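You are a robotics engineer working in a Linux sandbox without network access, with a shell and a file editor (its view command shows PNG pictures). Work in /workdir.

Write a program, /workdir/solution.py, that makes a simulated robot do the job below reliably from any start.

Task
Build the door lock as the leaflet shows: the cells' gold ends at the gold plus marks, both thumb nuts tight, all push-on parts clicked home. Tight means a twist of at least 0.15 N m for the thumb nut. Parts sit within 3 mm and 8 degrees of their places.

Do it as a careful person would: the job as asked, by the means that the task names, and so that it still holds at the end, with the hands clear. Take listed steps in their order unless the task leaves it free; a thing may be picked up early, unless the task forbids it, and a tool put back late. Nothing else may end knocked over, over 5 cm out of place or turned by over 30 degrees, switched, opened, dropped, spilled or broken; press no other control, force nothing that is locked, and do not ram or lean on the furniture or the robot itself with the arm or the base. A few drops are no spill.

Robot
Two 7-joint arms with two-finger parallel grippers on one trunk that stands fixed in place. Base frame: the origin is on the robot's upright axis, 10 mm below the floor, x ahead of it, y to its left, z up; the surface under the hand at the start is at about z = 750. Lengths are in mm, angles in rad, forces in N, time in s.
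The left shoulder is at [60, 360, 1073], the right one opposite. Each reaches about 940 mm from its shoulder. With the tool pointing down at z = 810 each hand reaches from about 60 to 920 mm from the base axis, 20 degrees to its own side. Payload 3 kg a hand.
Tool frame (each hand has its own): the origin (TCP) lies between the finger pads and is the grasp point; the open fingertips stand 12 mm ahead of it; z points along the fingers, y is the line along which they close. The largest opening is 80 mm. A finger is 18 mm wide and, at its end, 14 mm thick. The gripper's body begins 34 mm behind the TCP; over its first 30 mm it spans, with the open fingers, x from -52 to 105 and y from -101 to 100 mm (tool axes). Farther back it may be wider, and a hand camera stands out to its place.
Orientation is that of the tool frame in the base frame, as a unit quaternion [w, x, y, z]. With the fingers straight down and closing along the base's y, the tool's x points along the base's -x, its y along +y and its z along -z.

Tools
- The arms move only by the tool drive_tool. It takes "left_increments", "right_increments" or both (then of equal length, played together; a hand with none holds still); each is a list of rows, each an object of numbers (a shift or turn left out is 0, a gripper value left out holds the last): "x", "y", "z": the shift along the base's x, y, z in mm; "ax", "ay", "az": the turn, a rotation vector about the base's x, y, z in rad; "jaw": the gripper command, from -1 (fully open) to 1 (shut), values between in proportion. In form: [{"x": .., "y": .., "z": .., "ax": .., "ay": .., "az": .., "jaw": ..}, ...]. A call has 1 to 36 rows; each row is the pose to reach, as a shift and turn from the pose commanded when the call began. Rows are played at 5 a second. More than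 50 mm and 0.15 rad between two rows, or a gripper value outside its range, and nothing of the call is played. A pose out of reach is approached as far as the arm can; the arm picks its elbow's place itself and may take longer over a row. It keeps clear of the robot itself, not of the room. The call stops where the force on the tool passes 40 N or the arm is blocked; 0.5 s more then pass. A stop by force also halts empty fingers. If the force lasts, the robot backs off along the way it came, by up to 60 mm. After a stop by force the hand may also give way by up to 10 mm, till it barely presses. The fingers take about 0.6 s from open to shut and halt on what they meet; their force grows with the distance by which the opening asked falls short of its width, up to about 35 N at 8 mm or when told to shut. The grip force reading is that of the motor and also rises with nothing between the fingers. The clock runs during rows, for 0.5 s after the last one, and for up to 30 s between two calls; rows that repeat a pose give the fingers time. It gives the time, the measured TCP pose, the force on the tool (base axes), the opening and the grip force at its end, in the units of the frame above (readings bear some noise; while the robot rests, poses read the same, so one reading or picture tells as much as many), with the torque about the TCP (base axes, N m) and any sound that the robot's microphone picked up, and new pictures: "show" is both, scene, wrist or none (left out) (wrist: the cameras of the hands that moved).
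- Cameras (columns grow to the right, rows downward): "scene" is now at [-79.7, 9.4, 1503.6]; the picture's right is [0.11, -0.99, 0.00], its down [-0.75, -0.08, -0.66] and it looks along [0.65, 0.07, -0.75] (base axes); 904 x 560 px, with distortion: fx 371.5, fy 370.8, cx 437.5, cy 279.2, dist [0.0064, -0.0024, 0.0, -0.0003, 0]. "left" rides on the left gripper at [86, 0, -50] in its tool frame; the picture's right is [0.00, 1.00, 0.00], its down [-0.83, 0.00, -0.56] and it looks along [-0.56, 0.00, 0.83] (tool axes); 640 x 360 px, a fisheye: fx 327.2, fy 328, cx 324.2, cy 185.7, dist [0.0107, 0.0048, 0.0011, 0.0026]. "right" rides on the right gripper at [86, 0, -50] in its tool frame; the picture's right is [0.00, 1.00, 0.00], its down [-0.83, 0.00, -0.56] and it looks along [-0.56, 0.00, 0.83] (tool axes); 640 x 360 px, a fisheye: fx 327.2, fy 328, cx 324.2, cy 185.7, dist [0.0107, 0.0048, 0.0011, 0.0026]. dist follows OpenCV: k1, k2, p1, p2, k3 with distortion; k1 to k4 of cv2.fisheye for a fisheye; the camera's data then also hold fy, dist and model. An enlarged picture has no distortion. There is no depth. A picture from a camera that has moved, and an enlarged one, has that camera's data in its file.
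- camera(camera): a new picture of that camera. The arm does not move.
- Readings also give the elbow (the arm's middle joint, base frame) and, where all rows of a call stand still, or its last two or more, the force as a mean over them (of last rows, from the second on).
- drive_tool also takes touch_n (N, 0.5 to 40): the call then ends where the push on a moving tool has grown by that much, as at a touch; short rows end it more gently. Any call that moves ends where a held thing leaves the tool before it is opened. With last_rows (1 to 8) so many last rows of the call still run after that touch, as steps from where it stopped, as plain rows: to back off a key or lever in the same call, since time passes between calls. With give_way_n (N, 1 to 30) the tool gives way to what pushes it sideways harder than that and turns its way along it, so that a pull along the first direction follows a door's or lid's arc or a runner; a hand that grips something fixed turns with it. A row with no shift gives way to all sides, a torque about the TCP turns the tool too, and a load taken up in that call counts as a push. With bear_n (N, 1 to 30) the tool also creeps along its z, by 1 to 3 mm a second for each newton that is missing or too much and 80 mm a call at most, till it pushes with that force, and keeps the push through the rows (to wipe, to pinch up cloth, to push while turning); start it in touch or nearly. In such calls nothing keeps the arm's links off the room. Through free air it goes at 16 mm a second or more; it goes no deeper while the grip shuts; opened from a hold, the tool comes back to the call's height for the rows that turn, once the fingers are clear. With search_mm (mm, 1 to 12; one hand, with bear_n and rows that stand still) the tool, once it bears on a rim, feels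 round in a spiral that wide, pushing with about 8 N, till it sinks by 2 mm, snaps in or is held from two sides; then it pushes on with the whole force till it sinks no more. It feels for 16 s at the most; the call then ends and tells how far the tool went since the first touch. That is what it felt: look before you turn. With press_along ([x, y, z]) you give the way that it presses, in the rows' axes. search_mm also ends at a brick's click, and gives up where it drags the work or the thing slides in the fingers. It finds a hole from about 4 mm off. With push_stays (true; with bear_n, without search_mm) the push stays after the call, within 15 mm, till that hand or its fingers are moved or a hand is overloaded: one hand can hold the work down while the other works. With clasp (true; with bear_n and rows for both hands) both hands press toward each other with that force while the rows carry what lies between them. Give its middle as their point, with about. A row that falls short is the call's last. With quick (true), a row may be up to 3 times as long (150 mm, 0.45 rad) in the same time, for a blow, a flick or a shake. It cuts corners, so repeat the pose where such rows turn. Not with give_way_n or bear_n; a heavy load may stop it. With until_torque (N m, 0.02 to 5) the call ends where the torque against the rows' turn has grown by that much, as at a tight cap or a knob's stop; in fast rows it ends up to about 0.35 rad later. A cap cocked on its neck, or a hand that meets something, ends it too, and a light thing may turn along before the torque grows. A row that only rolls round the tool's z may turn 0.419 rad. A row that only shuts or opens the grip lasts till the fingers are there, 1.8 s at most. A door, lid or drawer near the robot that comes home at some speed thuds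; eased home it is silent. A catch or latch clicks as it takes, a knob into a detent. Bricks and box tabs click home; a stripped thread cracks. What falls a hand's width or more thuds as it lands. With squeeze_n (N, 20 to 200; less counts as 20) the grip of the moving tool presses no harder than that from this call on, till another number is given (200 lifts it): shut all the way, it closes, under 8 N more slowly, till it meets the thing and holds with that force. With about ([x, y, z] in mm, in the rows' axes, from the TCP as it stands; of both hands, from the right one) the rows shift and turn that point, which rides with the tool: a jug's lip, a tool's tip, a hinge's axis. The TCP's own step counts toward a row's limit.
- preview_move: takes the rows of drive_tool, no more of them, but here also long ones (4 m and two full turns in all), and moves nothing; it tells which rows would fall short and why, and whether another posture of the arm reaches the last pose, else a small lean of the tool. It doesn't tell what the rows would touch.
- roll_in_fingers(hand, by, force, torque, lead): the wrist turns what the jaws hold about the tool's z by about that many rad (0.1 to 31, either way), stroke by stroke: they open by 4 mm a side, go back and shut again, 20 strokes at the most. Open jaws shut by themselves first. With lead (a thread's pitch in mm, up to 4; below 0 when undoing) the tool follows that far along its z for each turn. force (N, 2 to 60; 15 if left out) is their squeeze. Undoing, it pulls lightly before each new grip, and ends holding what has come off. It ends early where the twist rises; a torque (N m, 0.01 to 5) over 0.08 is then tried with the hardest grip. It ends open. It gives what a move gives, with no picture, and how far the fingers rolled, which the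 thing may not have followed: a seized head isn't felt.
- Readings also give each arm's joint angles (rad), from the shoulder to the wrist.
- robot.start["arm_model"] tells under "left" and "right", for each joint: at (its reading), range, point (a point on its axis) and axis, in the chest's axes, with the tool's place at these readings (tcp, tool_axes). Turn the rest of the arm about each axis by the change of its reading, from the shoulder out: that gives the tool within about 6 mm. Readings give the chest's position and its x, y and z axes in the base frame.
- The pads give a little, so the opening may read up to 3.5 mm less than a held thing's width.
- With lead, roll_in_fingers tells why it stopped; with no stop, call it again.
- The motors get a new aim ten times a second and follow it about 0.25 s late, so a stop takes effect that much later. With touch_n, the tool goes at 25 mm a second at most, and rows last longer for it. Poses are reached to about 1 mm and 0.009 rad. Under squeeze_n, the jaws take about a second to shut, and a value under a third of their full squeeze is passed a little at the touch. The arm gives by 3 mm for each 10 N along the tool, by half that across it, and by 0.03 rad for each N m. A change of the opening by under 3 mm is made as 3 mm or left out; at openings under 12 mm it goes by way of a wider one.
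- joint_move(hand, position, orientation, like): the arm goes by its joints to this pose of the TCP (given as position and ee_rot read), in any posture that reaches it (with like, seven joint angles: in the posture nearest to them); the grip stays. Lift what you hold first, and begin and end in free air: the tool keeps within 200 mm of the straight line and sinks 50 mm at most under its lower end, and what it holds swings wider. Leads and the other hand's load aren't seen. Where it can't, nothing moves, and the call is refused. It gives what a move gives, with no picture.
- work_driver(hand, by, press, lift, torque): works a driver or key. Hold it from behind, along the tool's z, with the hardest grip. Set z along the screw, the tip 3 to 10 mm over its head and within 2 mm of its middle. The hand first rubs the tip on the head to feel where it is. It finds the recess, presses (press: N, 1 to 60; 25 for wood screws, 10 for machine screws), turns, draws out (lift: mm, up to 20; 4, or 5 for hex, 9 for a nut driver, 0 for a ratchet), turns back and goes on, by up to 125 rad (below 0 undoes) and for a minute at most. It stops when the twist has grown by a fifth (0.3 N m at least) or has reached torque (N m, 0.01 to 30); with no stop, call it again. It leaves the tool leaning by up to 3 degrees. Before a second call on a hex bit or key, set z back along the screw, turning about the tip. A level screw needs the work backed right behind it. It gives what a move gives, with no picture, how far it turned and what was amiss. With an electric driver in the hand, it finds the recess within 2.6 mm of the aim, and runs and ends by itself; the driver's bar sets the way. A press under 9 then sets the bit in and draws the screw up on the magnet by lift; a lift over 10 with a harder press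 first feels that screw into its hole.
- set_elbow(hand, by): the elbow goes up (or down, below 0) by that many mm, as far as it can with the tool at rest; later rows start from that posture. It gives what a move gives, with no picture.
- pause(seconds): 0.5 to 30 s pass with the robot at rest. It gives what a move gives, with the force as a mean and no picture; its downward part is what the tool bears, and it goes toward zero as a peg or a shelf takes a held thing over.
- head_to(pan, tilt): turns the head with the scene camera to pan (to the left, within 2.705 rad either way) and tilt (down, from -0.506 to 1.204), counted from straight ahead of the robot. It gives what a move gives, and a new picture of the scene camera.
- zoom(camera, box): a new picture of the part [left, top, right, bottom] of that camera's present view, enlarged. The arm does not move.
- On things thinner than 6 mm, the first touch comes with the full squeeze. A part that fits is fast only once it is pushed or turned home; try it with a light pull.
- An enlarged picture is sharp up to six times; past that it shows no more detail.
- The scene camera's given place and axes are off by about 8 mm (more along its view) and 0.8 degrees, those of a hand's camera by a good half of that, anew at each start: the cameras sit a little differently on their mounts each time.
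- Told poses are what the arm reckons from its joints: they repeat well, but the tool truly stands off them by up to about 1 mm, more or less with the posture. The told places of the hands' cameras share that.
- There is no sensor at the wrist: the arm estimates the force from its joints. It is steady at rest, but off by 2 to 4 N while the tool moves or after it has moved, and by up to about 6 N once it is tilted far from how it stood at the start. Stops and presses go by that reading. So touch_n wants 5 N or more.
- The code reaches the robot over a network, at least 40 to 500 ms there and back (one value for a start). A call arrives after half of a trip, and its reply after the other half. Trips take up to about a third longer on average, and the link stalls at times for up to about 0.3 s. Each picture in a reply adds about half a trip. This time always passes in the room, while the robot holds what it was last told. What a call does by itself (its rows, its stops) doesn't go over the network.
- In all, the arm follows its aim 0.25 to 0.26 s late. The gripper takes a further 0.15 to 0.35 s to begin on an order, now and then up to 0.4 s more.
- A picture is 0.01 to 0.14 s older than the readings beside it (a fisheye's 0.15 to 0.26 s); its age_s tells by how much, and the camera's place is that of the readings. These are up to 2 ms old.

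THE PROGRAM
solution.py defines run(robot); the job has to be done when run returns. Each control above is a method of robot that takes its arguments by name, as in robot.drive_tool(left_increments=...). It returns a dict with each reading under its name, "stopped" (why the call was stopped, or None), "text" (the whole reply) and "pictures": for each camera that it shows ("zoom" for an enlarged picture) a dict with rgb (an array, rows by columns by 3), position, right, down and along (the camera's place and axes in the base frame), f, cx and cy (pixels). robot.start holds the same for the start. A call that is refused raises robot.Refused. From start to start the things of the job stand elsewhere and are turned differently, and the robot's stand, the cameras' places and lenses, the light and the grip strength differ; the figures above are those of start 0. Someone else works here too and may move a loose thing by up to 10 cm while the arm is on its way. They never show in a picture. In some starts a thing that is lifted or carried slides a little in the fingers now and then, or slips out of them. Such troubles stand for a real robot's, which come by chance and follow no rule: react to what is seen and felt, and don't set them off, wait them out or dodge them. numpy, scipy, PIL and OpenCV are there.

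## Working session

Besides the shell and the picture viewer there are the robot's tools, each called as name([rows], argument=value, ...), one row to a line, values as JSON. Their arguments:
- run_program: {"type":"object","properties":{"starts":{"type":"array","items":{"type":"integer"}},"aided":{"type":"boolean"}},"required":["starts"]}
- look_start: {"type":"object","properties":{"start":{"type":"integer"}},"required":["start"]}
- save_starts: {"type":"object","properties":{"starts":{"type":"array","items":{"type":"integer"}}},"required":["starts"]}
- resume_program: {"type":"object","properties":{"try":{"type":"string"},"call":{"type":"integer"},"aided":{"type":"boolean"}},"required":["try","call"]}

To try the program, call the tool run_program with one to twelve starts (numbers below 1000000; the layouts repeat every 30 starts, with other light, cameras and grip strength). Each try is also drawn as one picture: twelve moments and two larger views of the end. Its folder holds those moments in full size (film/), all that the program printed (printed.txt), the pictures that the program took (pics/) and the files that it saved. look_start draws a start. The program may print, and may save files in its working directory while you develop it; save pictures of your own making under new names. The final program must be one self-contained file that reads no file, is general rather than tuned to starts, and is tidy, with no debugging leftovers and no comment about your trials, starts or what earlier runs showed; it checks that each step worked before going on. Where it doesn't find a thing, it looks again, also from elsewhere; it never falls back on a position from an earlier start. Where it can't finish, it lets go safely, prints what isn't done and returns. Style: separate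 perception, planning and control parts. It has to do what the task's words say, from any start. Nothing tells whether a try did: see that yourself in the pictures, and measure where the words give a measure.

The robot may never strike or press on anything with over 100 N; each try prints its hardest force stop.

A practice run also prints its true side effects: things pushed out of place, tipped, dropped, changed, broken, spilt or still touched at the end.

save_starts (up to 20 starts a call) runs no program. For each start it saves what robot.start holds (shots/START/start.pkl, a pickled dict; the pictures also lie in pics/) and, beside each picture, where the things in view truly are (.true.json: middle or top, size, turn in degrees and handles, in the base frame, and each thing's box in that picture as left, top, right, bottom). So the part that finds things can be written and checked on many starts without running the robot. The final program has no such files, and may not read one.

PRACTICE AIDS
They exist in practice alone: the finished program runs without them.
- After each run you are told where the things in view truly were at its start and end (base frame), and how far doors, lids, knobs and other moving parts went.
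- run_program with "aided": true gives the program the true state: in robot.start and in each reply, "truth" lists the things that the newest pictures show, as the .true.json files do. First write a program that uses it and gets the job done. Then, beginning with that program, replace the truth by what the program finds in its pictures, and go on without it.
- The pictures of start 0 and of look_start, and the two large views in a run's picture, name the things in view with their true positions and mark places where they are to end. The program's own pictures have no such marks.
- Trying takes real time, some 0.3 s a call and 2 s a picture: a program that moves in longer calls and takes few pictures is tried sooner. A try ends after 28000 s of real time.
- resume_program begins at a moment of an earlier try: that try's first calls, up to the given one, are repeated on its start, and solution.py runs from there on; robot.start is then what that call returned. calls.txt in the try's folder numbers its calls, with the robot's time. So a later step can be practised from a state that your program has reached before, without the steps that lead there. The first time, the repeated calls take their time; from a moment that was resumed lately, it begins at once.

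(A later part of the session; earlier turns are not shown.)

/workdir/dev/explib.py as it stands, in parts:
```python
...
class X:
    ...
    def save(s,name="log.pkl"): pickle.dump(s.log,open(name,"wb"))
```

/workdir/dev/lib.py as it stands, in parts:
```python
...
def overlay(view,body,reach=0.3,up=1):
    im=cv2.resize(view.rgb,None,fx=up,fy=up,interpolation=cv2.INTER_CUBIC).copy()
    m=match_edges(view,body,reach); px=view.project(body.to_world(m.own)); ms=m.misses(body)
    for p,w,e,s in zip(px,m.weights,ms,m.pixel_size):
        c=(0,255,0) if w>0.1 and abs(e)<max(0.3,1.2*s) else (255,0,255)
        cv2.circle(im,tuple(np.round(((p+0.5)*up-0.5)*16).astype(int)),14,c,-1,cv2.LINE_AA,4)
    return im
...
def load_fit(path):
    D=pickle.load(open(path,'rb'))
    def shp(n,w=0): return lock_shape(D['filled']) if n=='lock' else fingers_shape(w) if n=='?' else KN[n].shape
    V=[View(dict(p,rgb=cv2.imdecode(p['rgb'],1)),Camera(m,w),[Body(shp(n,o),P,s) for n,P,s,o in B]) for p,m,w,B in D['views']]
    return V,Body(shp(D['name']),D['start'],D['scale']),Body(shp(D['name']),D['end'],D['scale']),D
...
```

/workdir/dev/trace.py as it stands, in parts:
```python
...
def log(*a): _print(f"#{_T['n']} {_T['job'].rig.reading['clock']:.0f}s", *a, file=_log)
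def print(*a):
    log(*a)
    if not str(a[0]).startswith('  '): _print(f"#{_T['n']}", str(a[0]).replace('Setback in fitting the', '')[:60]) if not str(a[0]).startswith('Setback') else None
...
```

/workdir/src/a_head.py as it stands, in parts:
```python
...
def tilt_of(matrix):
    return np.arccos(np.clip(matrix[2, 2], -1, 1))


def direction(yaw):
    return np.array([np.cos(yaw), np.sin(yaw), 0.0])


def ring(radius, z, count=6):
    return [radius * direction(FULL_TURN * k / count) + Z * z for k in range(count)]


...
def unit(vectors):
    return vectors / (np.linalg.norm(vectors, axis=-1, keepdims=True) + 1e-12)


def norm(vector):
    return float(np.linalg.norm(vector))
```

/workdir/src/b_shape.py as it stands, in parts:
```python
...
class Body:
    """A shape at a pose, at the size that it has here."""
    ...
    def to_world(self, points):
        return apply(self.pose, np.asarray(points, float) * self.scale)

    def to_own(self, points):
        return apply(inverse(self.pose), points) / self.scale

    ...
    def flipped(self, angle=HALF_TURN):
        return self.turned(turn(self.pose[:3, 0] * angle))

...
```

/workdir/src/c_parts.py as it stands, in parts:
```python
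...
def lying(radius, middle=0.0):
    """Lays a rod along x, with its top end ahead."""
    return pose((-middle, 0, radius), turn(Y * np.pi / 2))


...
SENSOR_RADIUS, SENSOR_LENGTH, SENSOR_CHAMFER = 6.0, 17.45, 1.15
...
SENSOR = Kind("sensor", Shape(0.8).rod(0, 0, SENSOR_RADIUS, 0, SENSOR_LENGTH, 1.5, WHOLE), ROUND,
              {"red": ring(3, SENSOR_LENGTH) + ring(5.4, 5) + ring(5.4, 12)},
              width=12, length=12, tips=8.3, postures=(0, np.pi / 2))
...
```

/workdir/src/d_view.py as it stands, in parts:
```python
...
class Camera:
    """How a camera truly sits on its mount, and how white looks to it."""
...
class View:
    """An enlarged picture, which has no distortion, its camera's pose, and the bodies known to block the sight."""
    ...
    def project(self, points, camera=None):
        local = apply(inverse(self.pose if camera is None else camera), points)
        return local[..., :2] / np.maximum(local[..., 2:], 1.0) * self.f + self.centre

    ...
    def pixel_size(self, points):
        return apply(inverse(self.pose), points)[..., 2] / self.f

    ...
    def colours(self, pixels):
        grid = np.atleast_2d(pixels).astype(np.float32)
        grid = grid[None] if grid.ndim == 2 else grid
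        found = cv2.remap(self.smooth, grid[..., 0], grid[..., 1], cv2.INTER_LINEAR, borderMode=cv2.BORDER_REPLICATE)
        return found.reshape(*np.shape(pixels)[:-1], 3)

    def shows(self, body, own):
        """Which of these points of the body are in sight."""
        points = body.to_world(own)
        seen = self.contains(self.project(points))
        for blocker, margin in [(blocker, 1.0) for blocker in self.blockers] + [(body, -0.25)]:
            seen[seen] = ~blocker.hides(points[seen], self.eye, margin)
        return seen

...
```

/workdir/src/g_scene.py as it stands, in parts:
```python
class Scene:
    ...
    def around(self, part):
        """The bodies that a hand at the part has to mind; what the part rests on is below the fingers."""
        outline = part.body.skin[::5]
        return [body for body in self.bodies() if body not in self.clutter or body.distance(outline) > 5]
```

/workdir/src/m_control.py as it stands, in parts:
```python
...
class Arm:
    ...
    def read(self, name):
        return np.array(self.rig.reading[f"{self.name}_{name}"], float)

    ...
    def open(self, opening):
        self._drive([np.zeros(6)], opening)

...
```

```bash
cd /workdir && export OMP_NUM_THREADS=1 && cat > /tmp/h1.py <<'E'
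exec(open('/workdir/dev/lib.py').read())
ims=[]
for f in sys.argv[1:]:
    V,a,b,D=load_fit(glob.glob('/workdir/runs/'+f+'*')[0])
    for v in V: ims.append(overlay(v,b) if D['found'] else v.rgb)
save(ims,3,size=560)
E
python /tmp/h1.py 030_start15/fits/0135_hunt 030_start17/fits/0190_hunt 030_start18/fits/0274_hunt
```

```text
(no output)
```

View /tmp/a.png

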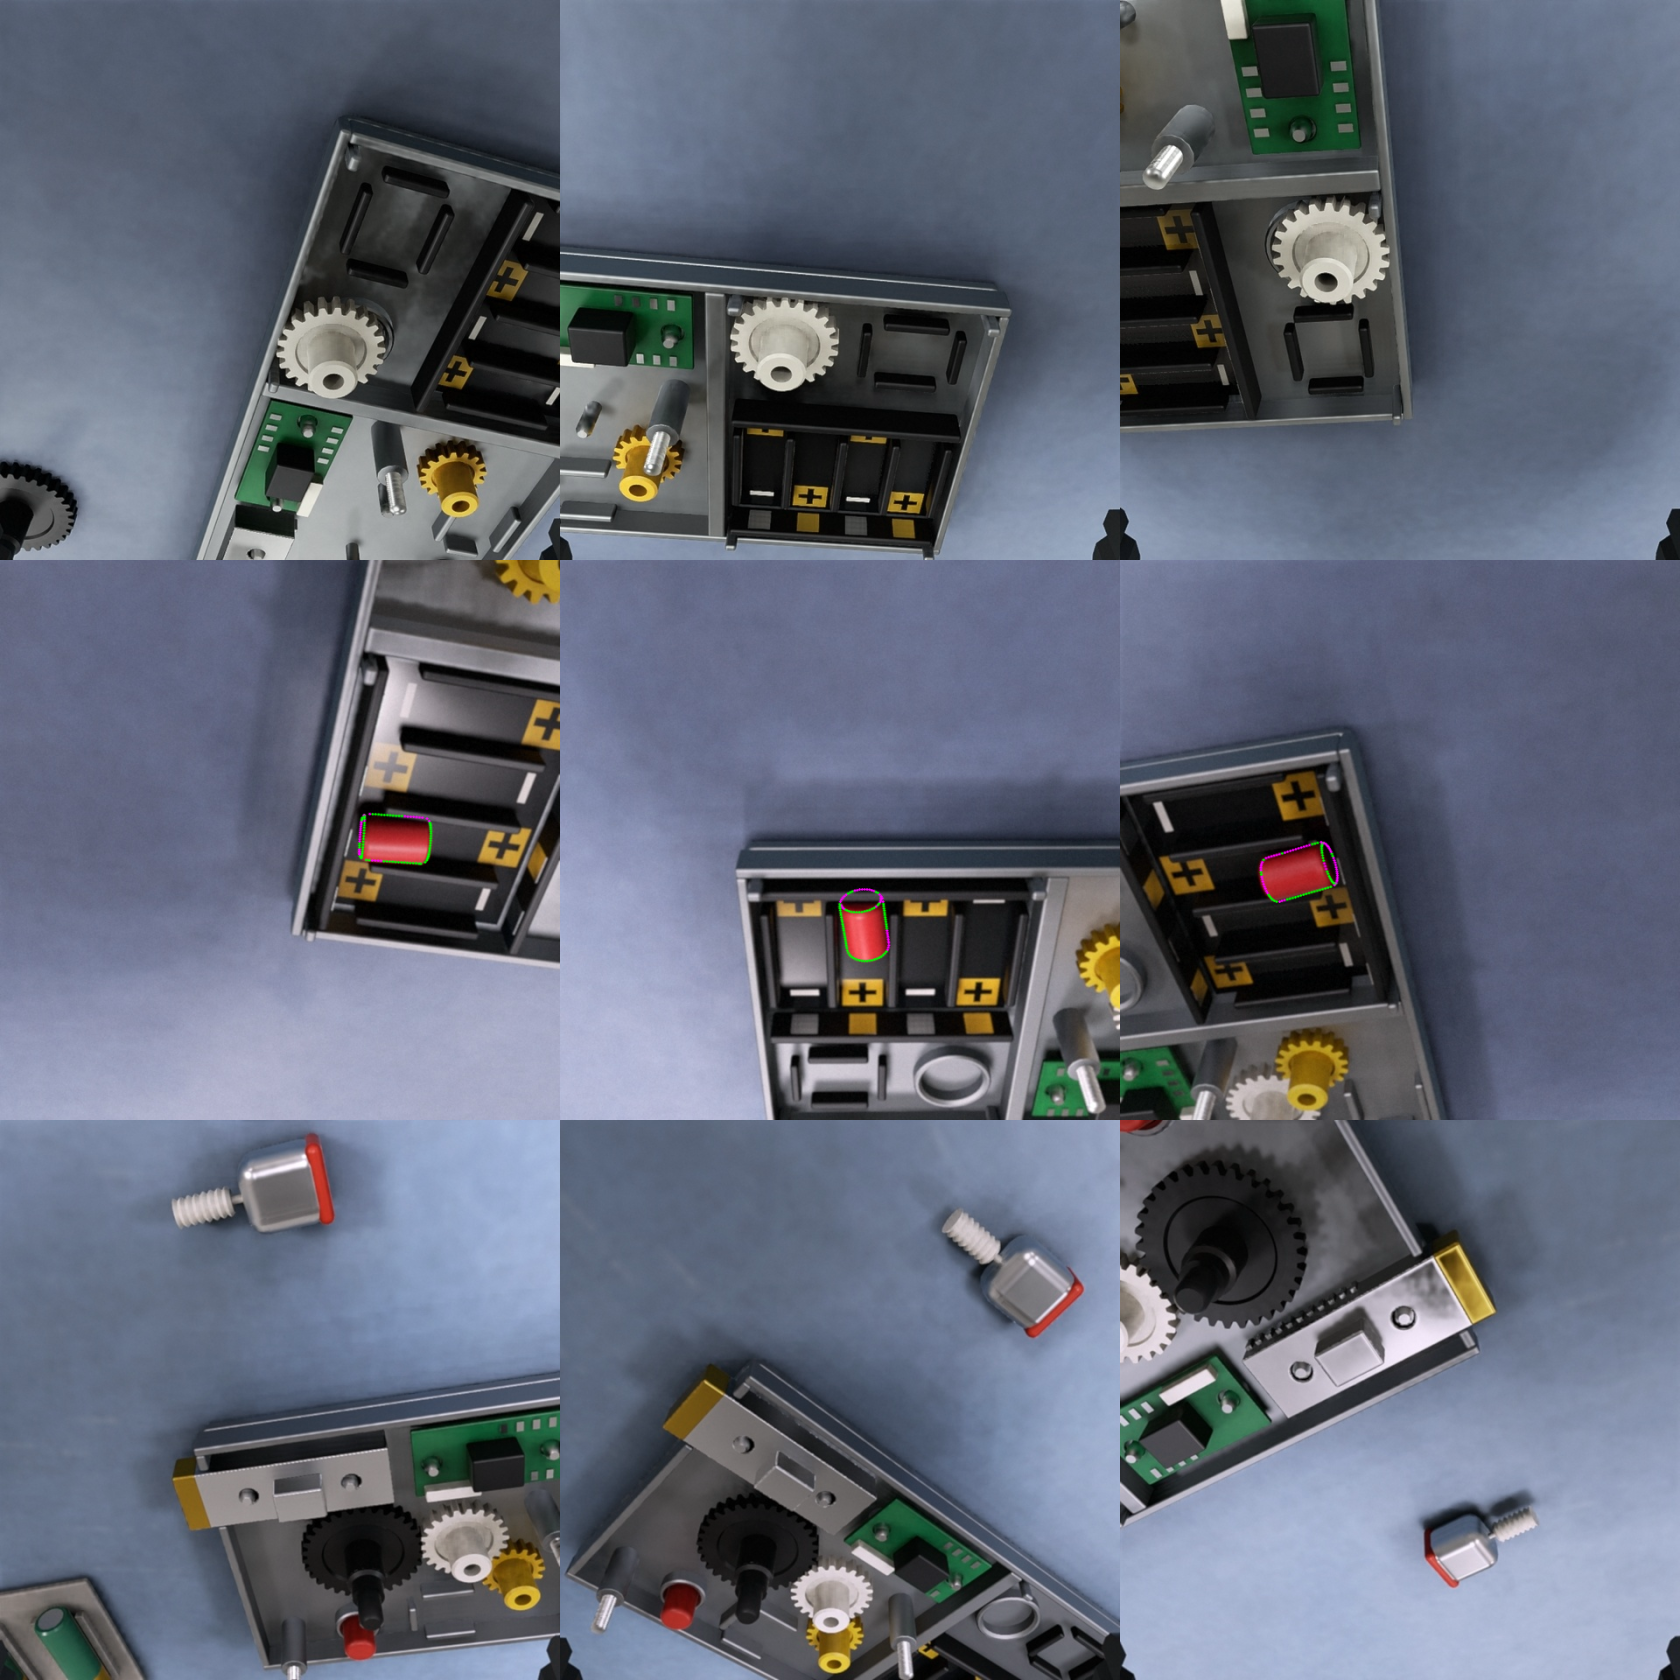

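```bash
cd /workdir && export OMP_NUM_THREADS=1 && cat > /tmp/s2.py <<'E'
exec(open('/workdir/dev/lib.py').read())
def crease(view, sensor):
    """How clearly the view shows a chamfer's crease round the sensor's foot; None if that is out of sight."""
    outward = np.array(ring(1, 0, 72))
    sight = unit(sensor.to_own(view.eye))
    outward = outward[(outward @ sight > 0.3) & ((outward - Z) @ sight > 0.25)]
    outward = outward[view.shows(sensor, outward * SENSOR_RADIUS + Z * SENSOR_CHAMFER)] if len(outward) else outward
    if len(outward) < 9: return None
    along = np.arange(-0.9, 1.11, 0.1)[:, None]
    places = outward[:, None] * (SENSOR_RADIUS + np.minimum(along, 0)) + Z * (SENSOR_CHAMFER + along)
    profile = gaussian_filter1d(np.log(view.colours(view.project(sensor.to_world(places)))[..., 0]), 1.5, axis=0)
    step = profile[:, 3:] - profile[:, :-3]
    kink = np.abs(step[:, 3:-3] - np.clip(step[:, 3:-3], *np.sort([step[:, :-6], step[:, 6:]], axis=0)))
    return np.median(kink, axis=0).max()
for run in sorted(glob.glob('/workdir/runs/02[78]_*')+glob.glob('/workdir/runs/03*')):
    out=[]
    for f in sorted(glob.glob(run+'/fits/*.pkl')):
        if not f.endswith(('spot.pkl','hunt.pkl','inspect.pkl')): continue
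        D=pickle.load(open(f,'rb'))
        if 'sensor' in D['name'] and D.get('found',1):
          for p,m,w,B in D['views']:
            v=View(dict(p,rgb=cv2.imdecode(p['rgb'],1)),Camera(m,w))
            P=D['end']
            if D['name']!='sensor':
                L=lying(6,SENSOR_LENGTH/2); L[:3,3]*=D['scale']; P=P@L
            b=Body(SENSOR.shape,P,D['scale']); c=[crease(v,b),crease(v,b.flipped())]
            out.append(f"{f.split('_')[-1][:2]}{tilt_of(P):.0f}:"+'/'.join('-' if x is None else str(int(1000*x)) for x in c))
    print(run.split('/')[-1],*out[:14])
E
python /tmp/s2.py
```

```text
027_start0 sp2:4/147 sp2:-/13 sp0:-/45 in0:-/28
027_start1 sp2:0/50 sp2:72/0 sp2:46/2 sp2:-/1 sp0:-/49 in0:-/63
027_start2
028_start1 sp2:0/47 sp2:55/0 sp2:31/2 sp2:-/0 sp0:-/36 in0:-/45
028_start10 sp2:9/122 sp2:-/22 sp0:-/65 in0:-/49
028_start11 sp2:21/117 sp2:-/1 sp0:-/68 in0:-/48
028_start12 sp2:17/51 sp2:-/31 sp0:-/62 in0:-/18
028_start2 sp2:15/63 sp2:143/7 sp2:146/9 sp2:-/35 sp0:-/54 in0:-/29
028_start3 sp2:80/11 sp2:-/9 sp0:-/44 in0:-/61
028_start4
028_start5 sp2:180/15 sp2:-/3 sp0:-/52 in0:-/28
028_start6 sp2:129/5 sp2:-/13 sp2:92/18 sp2:-/17 sp0:-/27 in0:-/47
028_start7 sp2:13/99 sp2:-/3 sp2:63/8 sp2:-/12 sp0:-/39 in0:-/38
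028_start8 sp2:15/68 sp2:117/15 sp2:134/10 sp2:-/2 sp0:-/40 in0:-/49
028_start9
030_start13
030_start14 sp2:19/7 sp2:-/34 sp0:-/371 hu3:14/- hu3:56/- hu3:93/- sp3:62/- hu0:-/13 hu0:-/103 hu0:-/0 sp0:-/236 hu0:-/21 hu0:-/111 hu0:-/82
030_start15
030_start16 sp2:7/88 sp2:-/14 sp0:-/36 in0:-/20
030_start17 sp2:7/77 sp2:-/13 sp0:-/54 hu2:0/0 hu2:0/- hu2:0/1 sp2:4/9 sp2:88/- hu1:16/2 hu1:10/41 hu1:1/27 sp1:46/10 sp1:105/- hu2:3/0
030_start18 sp2:5/44 sp2:-/12 sp0:-/34 in0:-/55
```

```bash
cd /workdir && export OMP_NUM_THREADS=1 && cat > /tmp/s3.py <<'E'
exec(open('/workdir/dev/lib.py').read())
S=[]
for run in sorted(glob.glob('/workdir/runs/02[78]_*')+glob.glob('/workdir/runs/03*')):
    for f in sorted(glob.glob(run+'/fits/*.pkl')):
        if not f.endswith(('spot.pkl','hunt.pkl','inspect.pkl')): continue
        D=pickle.load(open(f,'rb'))
        if 'sensor' in D['name'] and D.get('found',1):
          for p,m,w,B in D['views']:
            P=D['end']
            if D['name']!='sensor':
                L=lying(6,SENSOR_LENGTH/2); L[:3,3]*=D['scale']; P=P@L
            S.append((run.split('start')[-1],f.split('/')[-1][:7],p,m,w,P,D['scale']))
pickle.dump(S,open('/workdir/dev/sensors.pkl','wb'))
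ims=[]
for s,t,p,m,w,P,sc in S:
    if (s=='14' and t<'0400') or (tilt_of(P)<0.3 and 'sp' in t and s in '0 10 11 2 3 5 6 16 17'.split()):
        v=View(dict(p,rgb=cv2.imdecode(p['rgb'],1)),Camera(m,w)); b=Body(SENSOR.shape,P,sc)
        im=cv2.resize(v.around(b.middle,11).rgb,(260,260),interpolation=cv2.INTER_CUBIC); cv2.putText(im,s+' '+t,(5,20),0,0.6,(255,255,0),1); ims.append(im)
save(ims[:24],6,size=260)
E
python /tmp/s3.py
```

```text
(no output)
```

View /tmp/a.png

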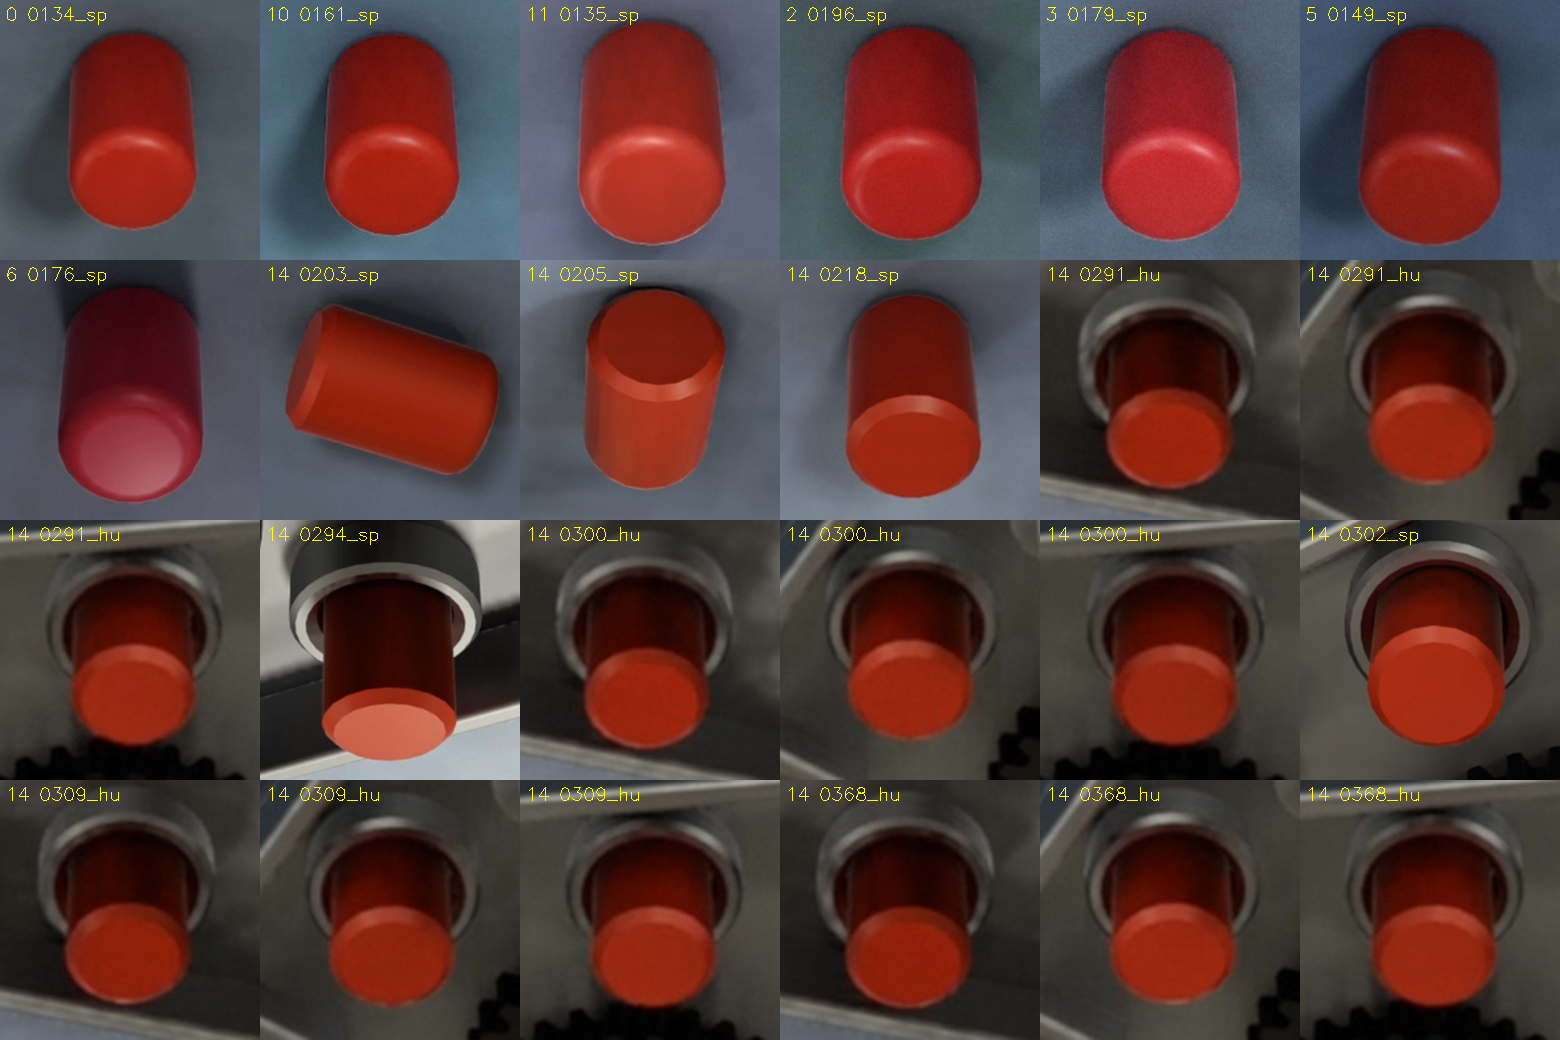

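```bash
cd /workdir && export OMP_NUM_THREADS=1 && cat > /tmp/s4.py <<'E'
exec(open('/workdir/dev/lib.py').read())
def creased(view, sensor):
    sight = unit(sensor.to_own(view.eye))
    outward = np.array([direction(np.arctan2(sight[1], sight[0]) + angle) for angle in np.linspace(-0.9, 0.9, 37)])
    along = SENSOR_CHAMFER * np.arange(-22, 13)[:, None] / 10
    places = outward[:, None] * (SENSOR_RADIUS + along) + Z * (SENSOR_CHAMFER + along)
    shades = gaussian_filter1d(view.colours(view.project(sensor.to_world(places))), 2, axis=0)
    steps = np.linalg.norm(np.diff(shades, axis=1), axis=2)
    shares = np.mean(steps / (steps.sum(axis=1, keepdims=True) + 5), axis=0)
    return shares
S=pickle.load(open('/workdir/dev/sensors.pkl','rb'))
for s,t,p,m,w,P,sc in S:
    if 'hu' in t: continue
    v=View(dict(p,rgb=cv2.imdecode(p['rgb'],1)),Camera(m,w)); b=Body(SENSOR.shape,P,sc)
    f=unit(v.eye-b.middle)@P[:3,2]
    if abs(f)<0.15: continue
    sh=creased(v,b.flipped() if f>0 else b)
    w3=np.convolve(sh,np.ones(3),'same')
    sc_=w3[2:-12]+w3[12:-2]-2*w3[7:-7]
    print(s,t[5:],f'{f:.2f} t{tilt_of(P):.0f} {v.pixel_size(b.middle):.2f}',f'{sc_[4:-4].max():.2f}@{sc_[4:-4].argmax()}',end=' | ')
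E
python /tmp/s4.py
```

```text
0 sp -0.19 t2 0.08 0.08@9 | 0 sp 0.82 t2 0.07 0.05@4 | 0 sp 0.79 t0 0.09 0.10@4 | 0 in 0.79 t0 0.07 0.06@3 | 1 sp -0.16 t2 0.08 0.37@6 | 1 sp 0.82 t2 0.07 0.04@5 | 1 sp 0.80 t0 0.08 0.10@2 | 1 in 0.79 t0 0.07 0.15@2 | 1 sp -0.17 t2 0.08 0.33@6 | 1 sp 0.82 t2 0.07 0.03@4 | 1 sp 0.80 t0 0.08 0.13@2 | 1 in 0.79 t0 0.07 0.04@3 | 10 sp 0.80 t2 0.08 0.14@6 | 10 sp 0.82 t0 0.09 0.08@3 | 10 in 0.83 t0 0.07 0.08@2 | 11 sp -0.21 t2 0.09 0.03@9 | 11 sp 0.82 t2 0.08 0.11@6 | 11 sp 0.80 t0 0.09 0.11@4 | 11 in 0.80 t0 0.07 0.18@1 | 12 sp -0.23 t2 0.08 0.08@9 | 12 sp 0.80 t2 0.07 0.09@3 | 12 sp 0.81 t0 0.08 0.06@3 | 12 in 0.80 t0 0.06 0.04@3 | 2 sp -0.25 t2 0.09 0.06@8 | 2 sp 0.19 t2 0.09 0.08@9 | 2 sp 0.82 t2 0.08 0.15@3 | 2 sp 0.80 t0 0.09 0.07@3 | 2 in 0.81 t0 0.07 0.03@1 | 3 sp 0.17 t2 0.09 0.07@5 | 3 sp 0.81 t2 0.08 0.13@6 | 3 sp 0.81 t0 0.09 0.05@11 | 3 in 0.80 t0 0.07 0.03@3 | 5 sp 0.83 t2 0.08 0.03@6 | 5 sp 0.79 t0 0.09 0.09@3 | 5 in 0.79 t0 0.07 0.03@3 | 6 sp 0.20 t2 0.08 0.04@7 | 6 sp 0.81 t2 0.08 0.14@6 | 6 sp 0.24 t2 0.08 0.05@8 | 6 sp 0.80 t2 0.08 0.19@6 | 6 sp 0.83 t0 0.09 0.14@0 | 6 in 0.80 t0 0.07 0.06@2 | 7 sp 0.62 t2 0.08 0.10@9 | 7 sp 0.19 t2 0.08 0.05@9 | 7 sp 0.83 t2 0.08 0.08@5 | 7 sp 0.79 t0 0.08 0.11@1 | 7 in 0.78 t0 0.07 0.15@0 | 8 sp -0.19 t2 0.09 0.07@4 | 8 sp 0.16 t2 0.09 0.06@5 | 8 sp 0.82 t2 0.08 0.11@6 | 8 sp 0.80 t0 0.09 0.04@3 | 8 in 0.80 t0 0.07 0.11@1 | 14 sp -0.20 t2 0.08 0.18@8 | 14 sp 0.83 t2 0.07 0.70@7 | 14 sp 0.78 t0 0.08 0.68@4 | 14 sp -0.52 t3 0.07 0.07@8 | 14 sp 0.93 t0 0.08 0.52@1 | 14 sp 0.86 t0 0.08 0.52@2 | 14 sp 0.79 t0 0.08 0.66@4 | 14 sp -0.62 t3 0.08 0.03@4 | 14 sp -0.58 t3 0.08 0.15@9 | 14 sp -0.50 t3 0.07 0.15@10 | 14 sp -0.47 t3 0.07 0.23@10 | 14 sp -0.61 t3 0.08 0.10@1 | 14 sp 0.86 t0 0.08 0.62@1 |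 14 sp 0.86 t0 0.08 0.60@1 | 14 sp 0.79 t0 0.08 0.68@4 | 16 sp -0.22 t2 0.08 0.07@8 | 16 sp 0.82 t2 0.07 0.07@11 | 16 sp 0.80 t0 0.09 0.08@1 | 16 in 0.80 t0 0.08 0.14@1 | 17 sp -0.16 t2 0.08 0.08@4 | 17 sp 0.80 t2 0.08 0.08@7 | 17 sp 0.81 t0 0.08 0.06@2 | 17 sp 0.27 t2 0.08 0.42@1 | 17 sp -0.67 t2 0.09 0.63@2 | 17 sp -0.57 t1 0.09 0.59@11 | 17 sp -0.19 t2 0.08 0.41@7 | 17 sp -0.15 t2 0.08 0.39@10 | 17 sp -0.58 t2 0.09 0.59@10 | 17 sp -0.20 t2 0.08 0.41@6 | 17 sp -0.53 t2 0.08 0.18@8 | 17 sp -0.32 t2 0.08 0.47@1 | 17 sp -0.71 t2 0.09 0.58@0 | 17 sp -0.19 t2 0.08 0.41@7 | 17 sp -0.30 t1 0.08 0.57@10 | 17 sp -0.23 t1 0.08 0.50@10 | 17 sp -0.28 t2 0.08 0.46@2 | 17 sp -0.69 t2 0.09 0.62@2 | 17 sp -0.24 t2 0.08 0.43@4 | 17 sp -0.20 t2 0.09 0.35@4 | 17 sp 0.23 t2 0.08 0.42@3 | 17 sp 0.66 t2 0.09 0.59@4 | 17 sp -0.58 t2 0.09 0.61@10 | 17 sp -0.26 t2 0.08 0.40@3 | 17 sp 0.66 t2 0.09 0.60@4 | 18 sp -0.23 t2 0.08 0.06@9 | 18 sp 0.83 t2 0.08 0.04@4 | 18 sp 0.79 t0 0.08 0.08@2 | 18 in 0.79 t0 0.07 0.09@3 | 
```

```bash
cd /workdir && sed -n '/LET GO motor/,$p' runs/030_start18/trace.txt | grep -v "settle\|follow_lock\|see_load\|==" | cut -c1-150 | awk '/None/{printf "%s%s%s ", $5,$6,$7; next} {print}' | head -50; sed -n '/== 8 thumb/,/== 10/p' runs/030_start16/trace.txt | grep -v "settle\|follow_lock\|see_load" | cut -c1-150
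```

```text
#254 583s    LET GO motor [607. -61. 803.]
#256 585s Setback in fitting the motor: dev drop
#267 594s   survey 13 of 13 lock 1.48 [('cell', 1.29)]
[602.-42.]28s [637.-34.]27s [540.-43.]27s [632.32.]27s [689.-30.]28s [684.36.]29s [626.97.]30s [679.101.]28s #332 952s Setback in fitting the motor: no motor is in sight
#343 988s   survey 13 of 13 lock 1.49 [('cell', 1.22)]
[602.-42.]29s [636.-33.]29s [540.-43.]29s [631.32.]28s [689.-29.]28s [684.36.]27s [626.98.]28s [679.102.]27s #408 1351s Setback in fitting the motor: no motor is in sight
#419 1386s   survey 13 of 13 lock 1.48 [('motor', 1.3), ('cell', 1.3), ('cell', 1.29)]
[602.-42.]29s [637.-34.]28s [540.-44.]28s [632.31.]27s [689.-30.]27s [684.35.]28s [627.97.]28s [679.101.]28s #484 1745s Setback in fitting the motor: no motor is in sight
#495 1781s   survey 13 of 13 lock 1.47 [('cell', 1.29)]
[602.-42.]27s [637.-34.]27s #516 1896s   hunt motor [540. -43.] 27s at [541. -44.   7.] tilt 0.03 sup 0.57 col 0.98
#516 1896s   move motor right [540. -37. 743.] -> [516. -35. 744.] lean 0.0 cost 1.0 weak 0.0 w 19 tilt 0.0 0.0
#518 1928s      spot motor [-0.7  0.2 -1.1] -5 sup 0.88 col 1.0
#521 1932s      take motor [-0.1 -0.  -0. ] [0 0 4] sup 0.84
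#523 1934s      took True width -0.9 32.1
#526 1942s        lower 23.0 False [  0.2   0.3 -21.5] [-1.6 -1.7  5.8]
#529 1946s   move motor right [516. -35. 744.] -> seat lean 0.0 cost 3.4 weak 0.0 w 19 tilt 0.0 0.0
#532 1952s      spot motor [-1.4  0.5  0.1] -1 sup 0.87 col 1.0
#535 1956s      take motor [ 0.7 -0.1 -1.1] [0 0 3] sup 0.9
#538 1959s      took True width -0.9 32.0
#544 1972s        lower 12.5 True [ 0.  -0.3  2.4] [-0.5 -1.4  0.1]
#544 1972s      sunk motor True [ 0.  -0.3  2.4]
#550 1983s        lower 12.5 True [ 0.3  0.6 -0. ] [-0.7 -1.6  1.3]
None[0.2 #561 1993s Setback in fitting the motor: the motor did not click
#572 2001s   survey 12 of 12 lock 1.48 []
#578 2035s        lower 12.5 True [-0.1 -0.3 -0.3] [0.2 1.1 1.2]
None[-0.10.1 #588 2045s Setback in fitting the motor: the motor did not click
#599 2053s   survey 13 of 13 lock 1.48 [('cell', 1.3), ('motor', 1.05)]
[698.17.]27s [690.-30.]27s [632.31.]26s [637.-34.]28s [679.101.]28s [627.97.]27s #653 2338s Setback in fitting the motor: no motor is in sight
#665 2375s   survey 12 of 13 lock 1.47 [('cell', 1.25)]
[698.17.]28s [689.-30.]27s [632.32.]27s [637.-34.]28s [679.101.]27s [627.97.]27s [706.-138.] [712.-188.] [716.-223.] [695.-246.] [638.-402.] #756 2873s Setback in fitting the motor: no motor is in sight
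#767 2908s   survey 12 of 13 lock 1.49 [('cell', 1.29)]
[698.17.]28s [689.-29.]28s [632.32.]29s [637.-33.]28s [679.102.]28s [627.98.]27s [712.-182.] [638.-402.] #836 3279s Setback in fitting the motor: no motor is in sight
#838 3312s Not done: motor, gear cover, thumb nut, thumb nut, button, knob, relay, buzzer, cell, cell, cell, cell, battery cover
#838 3312s end real 4014
#283 575s == 8 thumb nut real 687
#283 575s   move thumb nut right [ 567. -251.  736.] -> seat lean 0.0 cost 1.5 weak 0.0 w 22 tilt 0.0 0.0
#287 589s      spot thumb nut [ 0.1  1.8 -0.1] 5 sup 0.96 col 1.0
#290 593s      take thumb nut [-0.  -0.1  0.1] [0 0 0] sup 0.99
#292 594s      took True width -0.7 33.6
#298 608s        lower 14.8 True [-0.5 -0.7  3.8] [ 0.4  0.8 -1.2]
#298 608s      sunk thumb nut True [-0.5 -0.7  3.8]
#306 619s      tighten thumb nut [-0.2 -0.4  0.6] [1 1 0] sup 0.97
#313 629s      tighten thumb nut [-0.1  0.1 -0.2] [0 1 0] sup 0.84
#320 639s      tighten thumb nut [ 0.1 -0.  -0.7] [0 1 0] sup 0.96
#327 649s      tighten thumb nut [ 0.1  0.4 -0.7] [0 2 0] sup 0.96
#334 659s      tighten thumb nut [-0.4  0.6  0.2] [2 1 0] sup 0.94
#341 669s      tighten thumb nut [ 0.2 -0.3 -1.1] [ 0 -1  0] sup 0.92
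#348 679s      tighten thumb nut [ 0.1  0.6 -0.1] [ 0 -1  0] sup 0.94
#355 689s      tighten thumb nut [ 0.   0.4 -0.9] [0 1 0] sup 0.91
#362 699s      tighten thumb nut [-0.1 -0.6 -0.7] [1 1 0] sup 0.8
#369 708s      tighten thumb nut [ 0.2 -0.  -0. ] [0 0 0] sup 0.93
#376 718s      tighten thumb nut [-0.3  1.1  0.3] [1 0 0] sup 0.92
#378 719s    ! roll_in_fingers stopped: the twist at the wrist rose to the torque asked for
#378 731s      twist True the twist at the wrist rose to the torque asked for 0.035 2 [ 0.28  0.71  0.69  2.11 -0.81  0.61 -2.2 ]
#381 733s      inspect thumb nut [ 0.3 -0.2 -0.1] [1 3 1] sup 0.89
#381 733s == 9 thumb nut real 927
#381 733s   move thumb nut right [ 474. -203.  736.] -> seat lean 0.0 cost 1.7 weak 0.0 w 22 tilt 0.0 0.0
#384 741s      spot thumb nut [0.5 1.4 0.1] 4 sup 0.98 col 1.0
#387 745s      take thumb nut [-0.2 -0.1  0.2] [ 0  0 -1] sup 0.97
#389 746s      took True width -0.7 33.9
#395 758s        lower 15.1 True [-0.1  0.3  3.8] [0.9 1.2 0.3]
#395 758s      sunk thumb nut True [-0.1  0.3  3.8]
#403 770s      tighten thumb nut [-0.7  0.1  1.5] [1 2 0] sup 0.74
#410 780s      tighten thumb nut [ 0.1 -0.8 -0.8] [0 1 0] sup 0.9
#417 792s      tighten thumb nut [ 0.1  0.1 -0.7] [-1  0  0] sup 0.69
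#424 801s      tighten thumb nut [-0.2  0.5 -0.2] [1 1 0] sup 0.69
#431 811s      tighten thumb nut [ 0.3 -0.5 -0.8] [-1  0  0] sup 0.69
#438 822s      tighten thumb nut [-0.1  0.1 -0.5] [0 0 0] sup 0.88
#445 832s      tighten thumb nut [-0.1 -1.3 -0.7] [1 2 0] sup 0.58
#452 842s      tighten thumb nut [ 0.1 -0.2 -0.4] [0 1 0] sup 0.85
#459 851s      tighten thumb nut [-0.1  0.2 -0.3] [1 1 0] sup 0.86
#466 861s      tighten thumb nut [-0.  -0.5 -0.2] [0 0 0] sup 0.86
#473 871s      tighten thumb nut [0.1 0.2 0.1] [0 1 0] sup 0.84
#475 872s    ! roll_in_fingers stopped: the twist at the wrist rose to the torque asked for
#475 884s      twist True the twist at the wrist rose to the torque asked for 0.035 2 [-0.07  0.69  0.8   2.26 -0.96  0.59 -2.15]
#478 886s      inspect thumb nut [ 0.5 -0.2 -0.1] [1 2 0] sup 0.87
#478 886s == 10 button real 1183
```

```bash
cd /workdir && export OMP_NUM_THREADS=1 && cat > /tmp/m1.py <<'E'
exec(open('/workdir/dev/lib.py').read())
ims=[]
for run,name in (('030_start18','motor'),('030_start16','motor'),('030_start16','relay')):
    for f in sorted(glob.glob(f'/workdir/runs/{run}/fits/*_take.pkl')):
        D=pickle.load(open(f,'rb'))
        if D['name']==name and '0535' not in f:
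            V,a,b,D=load_fit(f)
            for v in V:
                im=cv2.resize(v.around(b.middle,b.radius).rgb,(440,440),interpolation=cv2.INTER_CUBIC); cv2.putText(im,run[-2:]+f[-14:],(5,20),0,0.6,(255,255,0),1); ims.append(im)
save(ims,4,size=440)
E
python /tmp/m1.py
```

```text
(no output)
```

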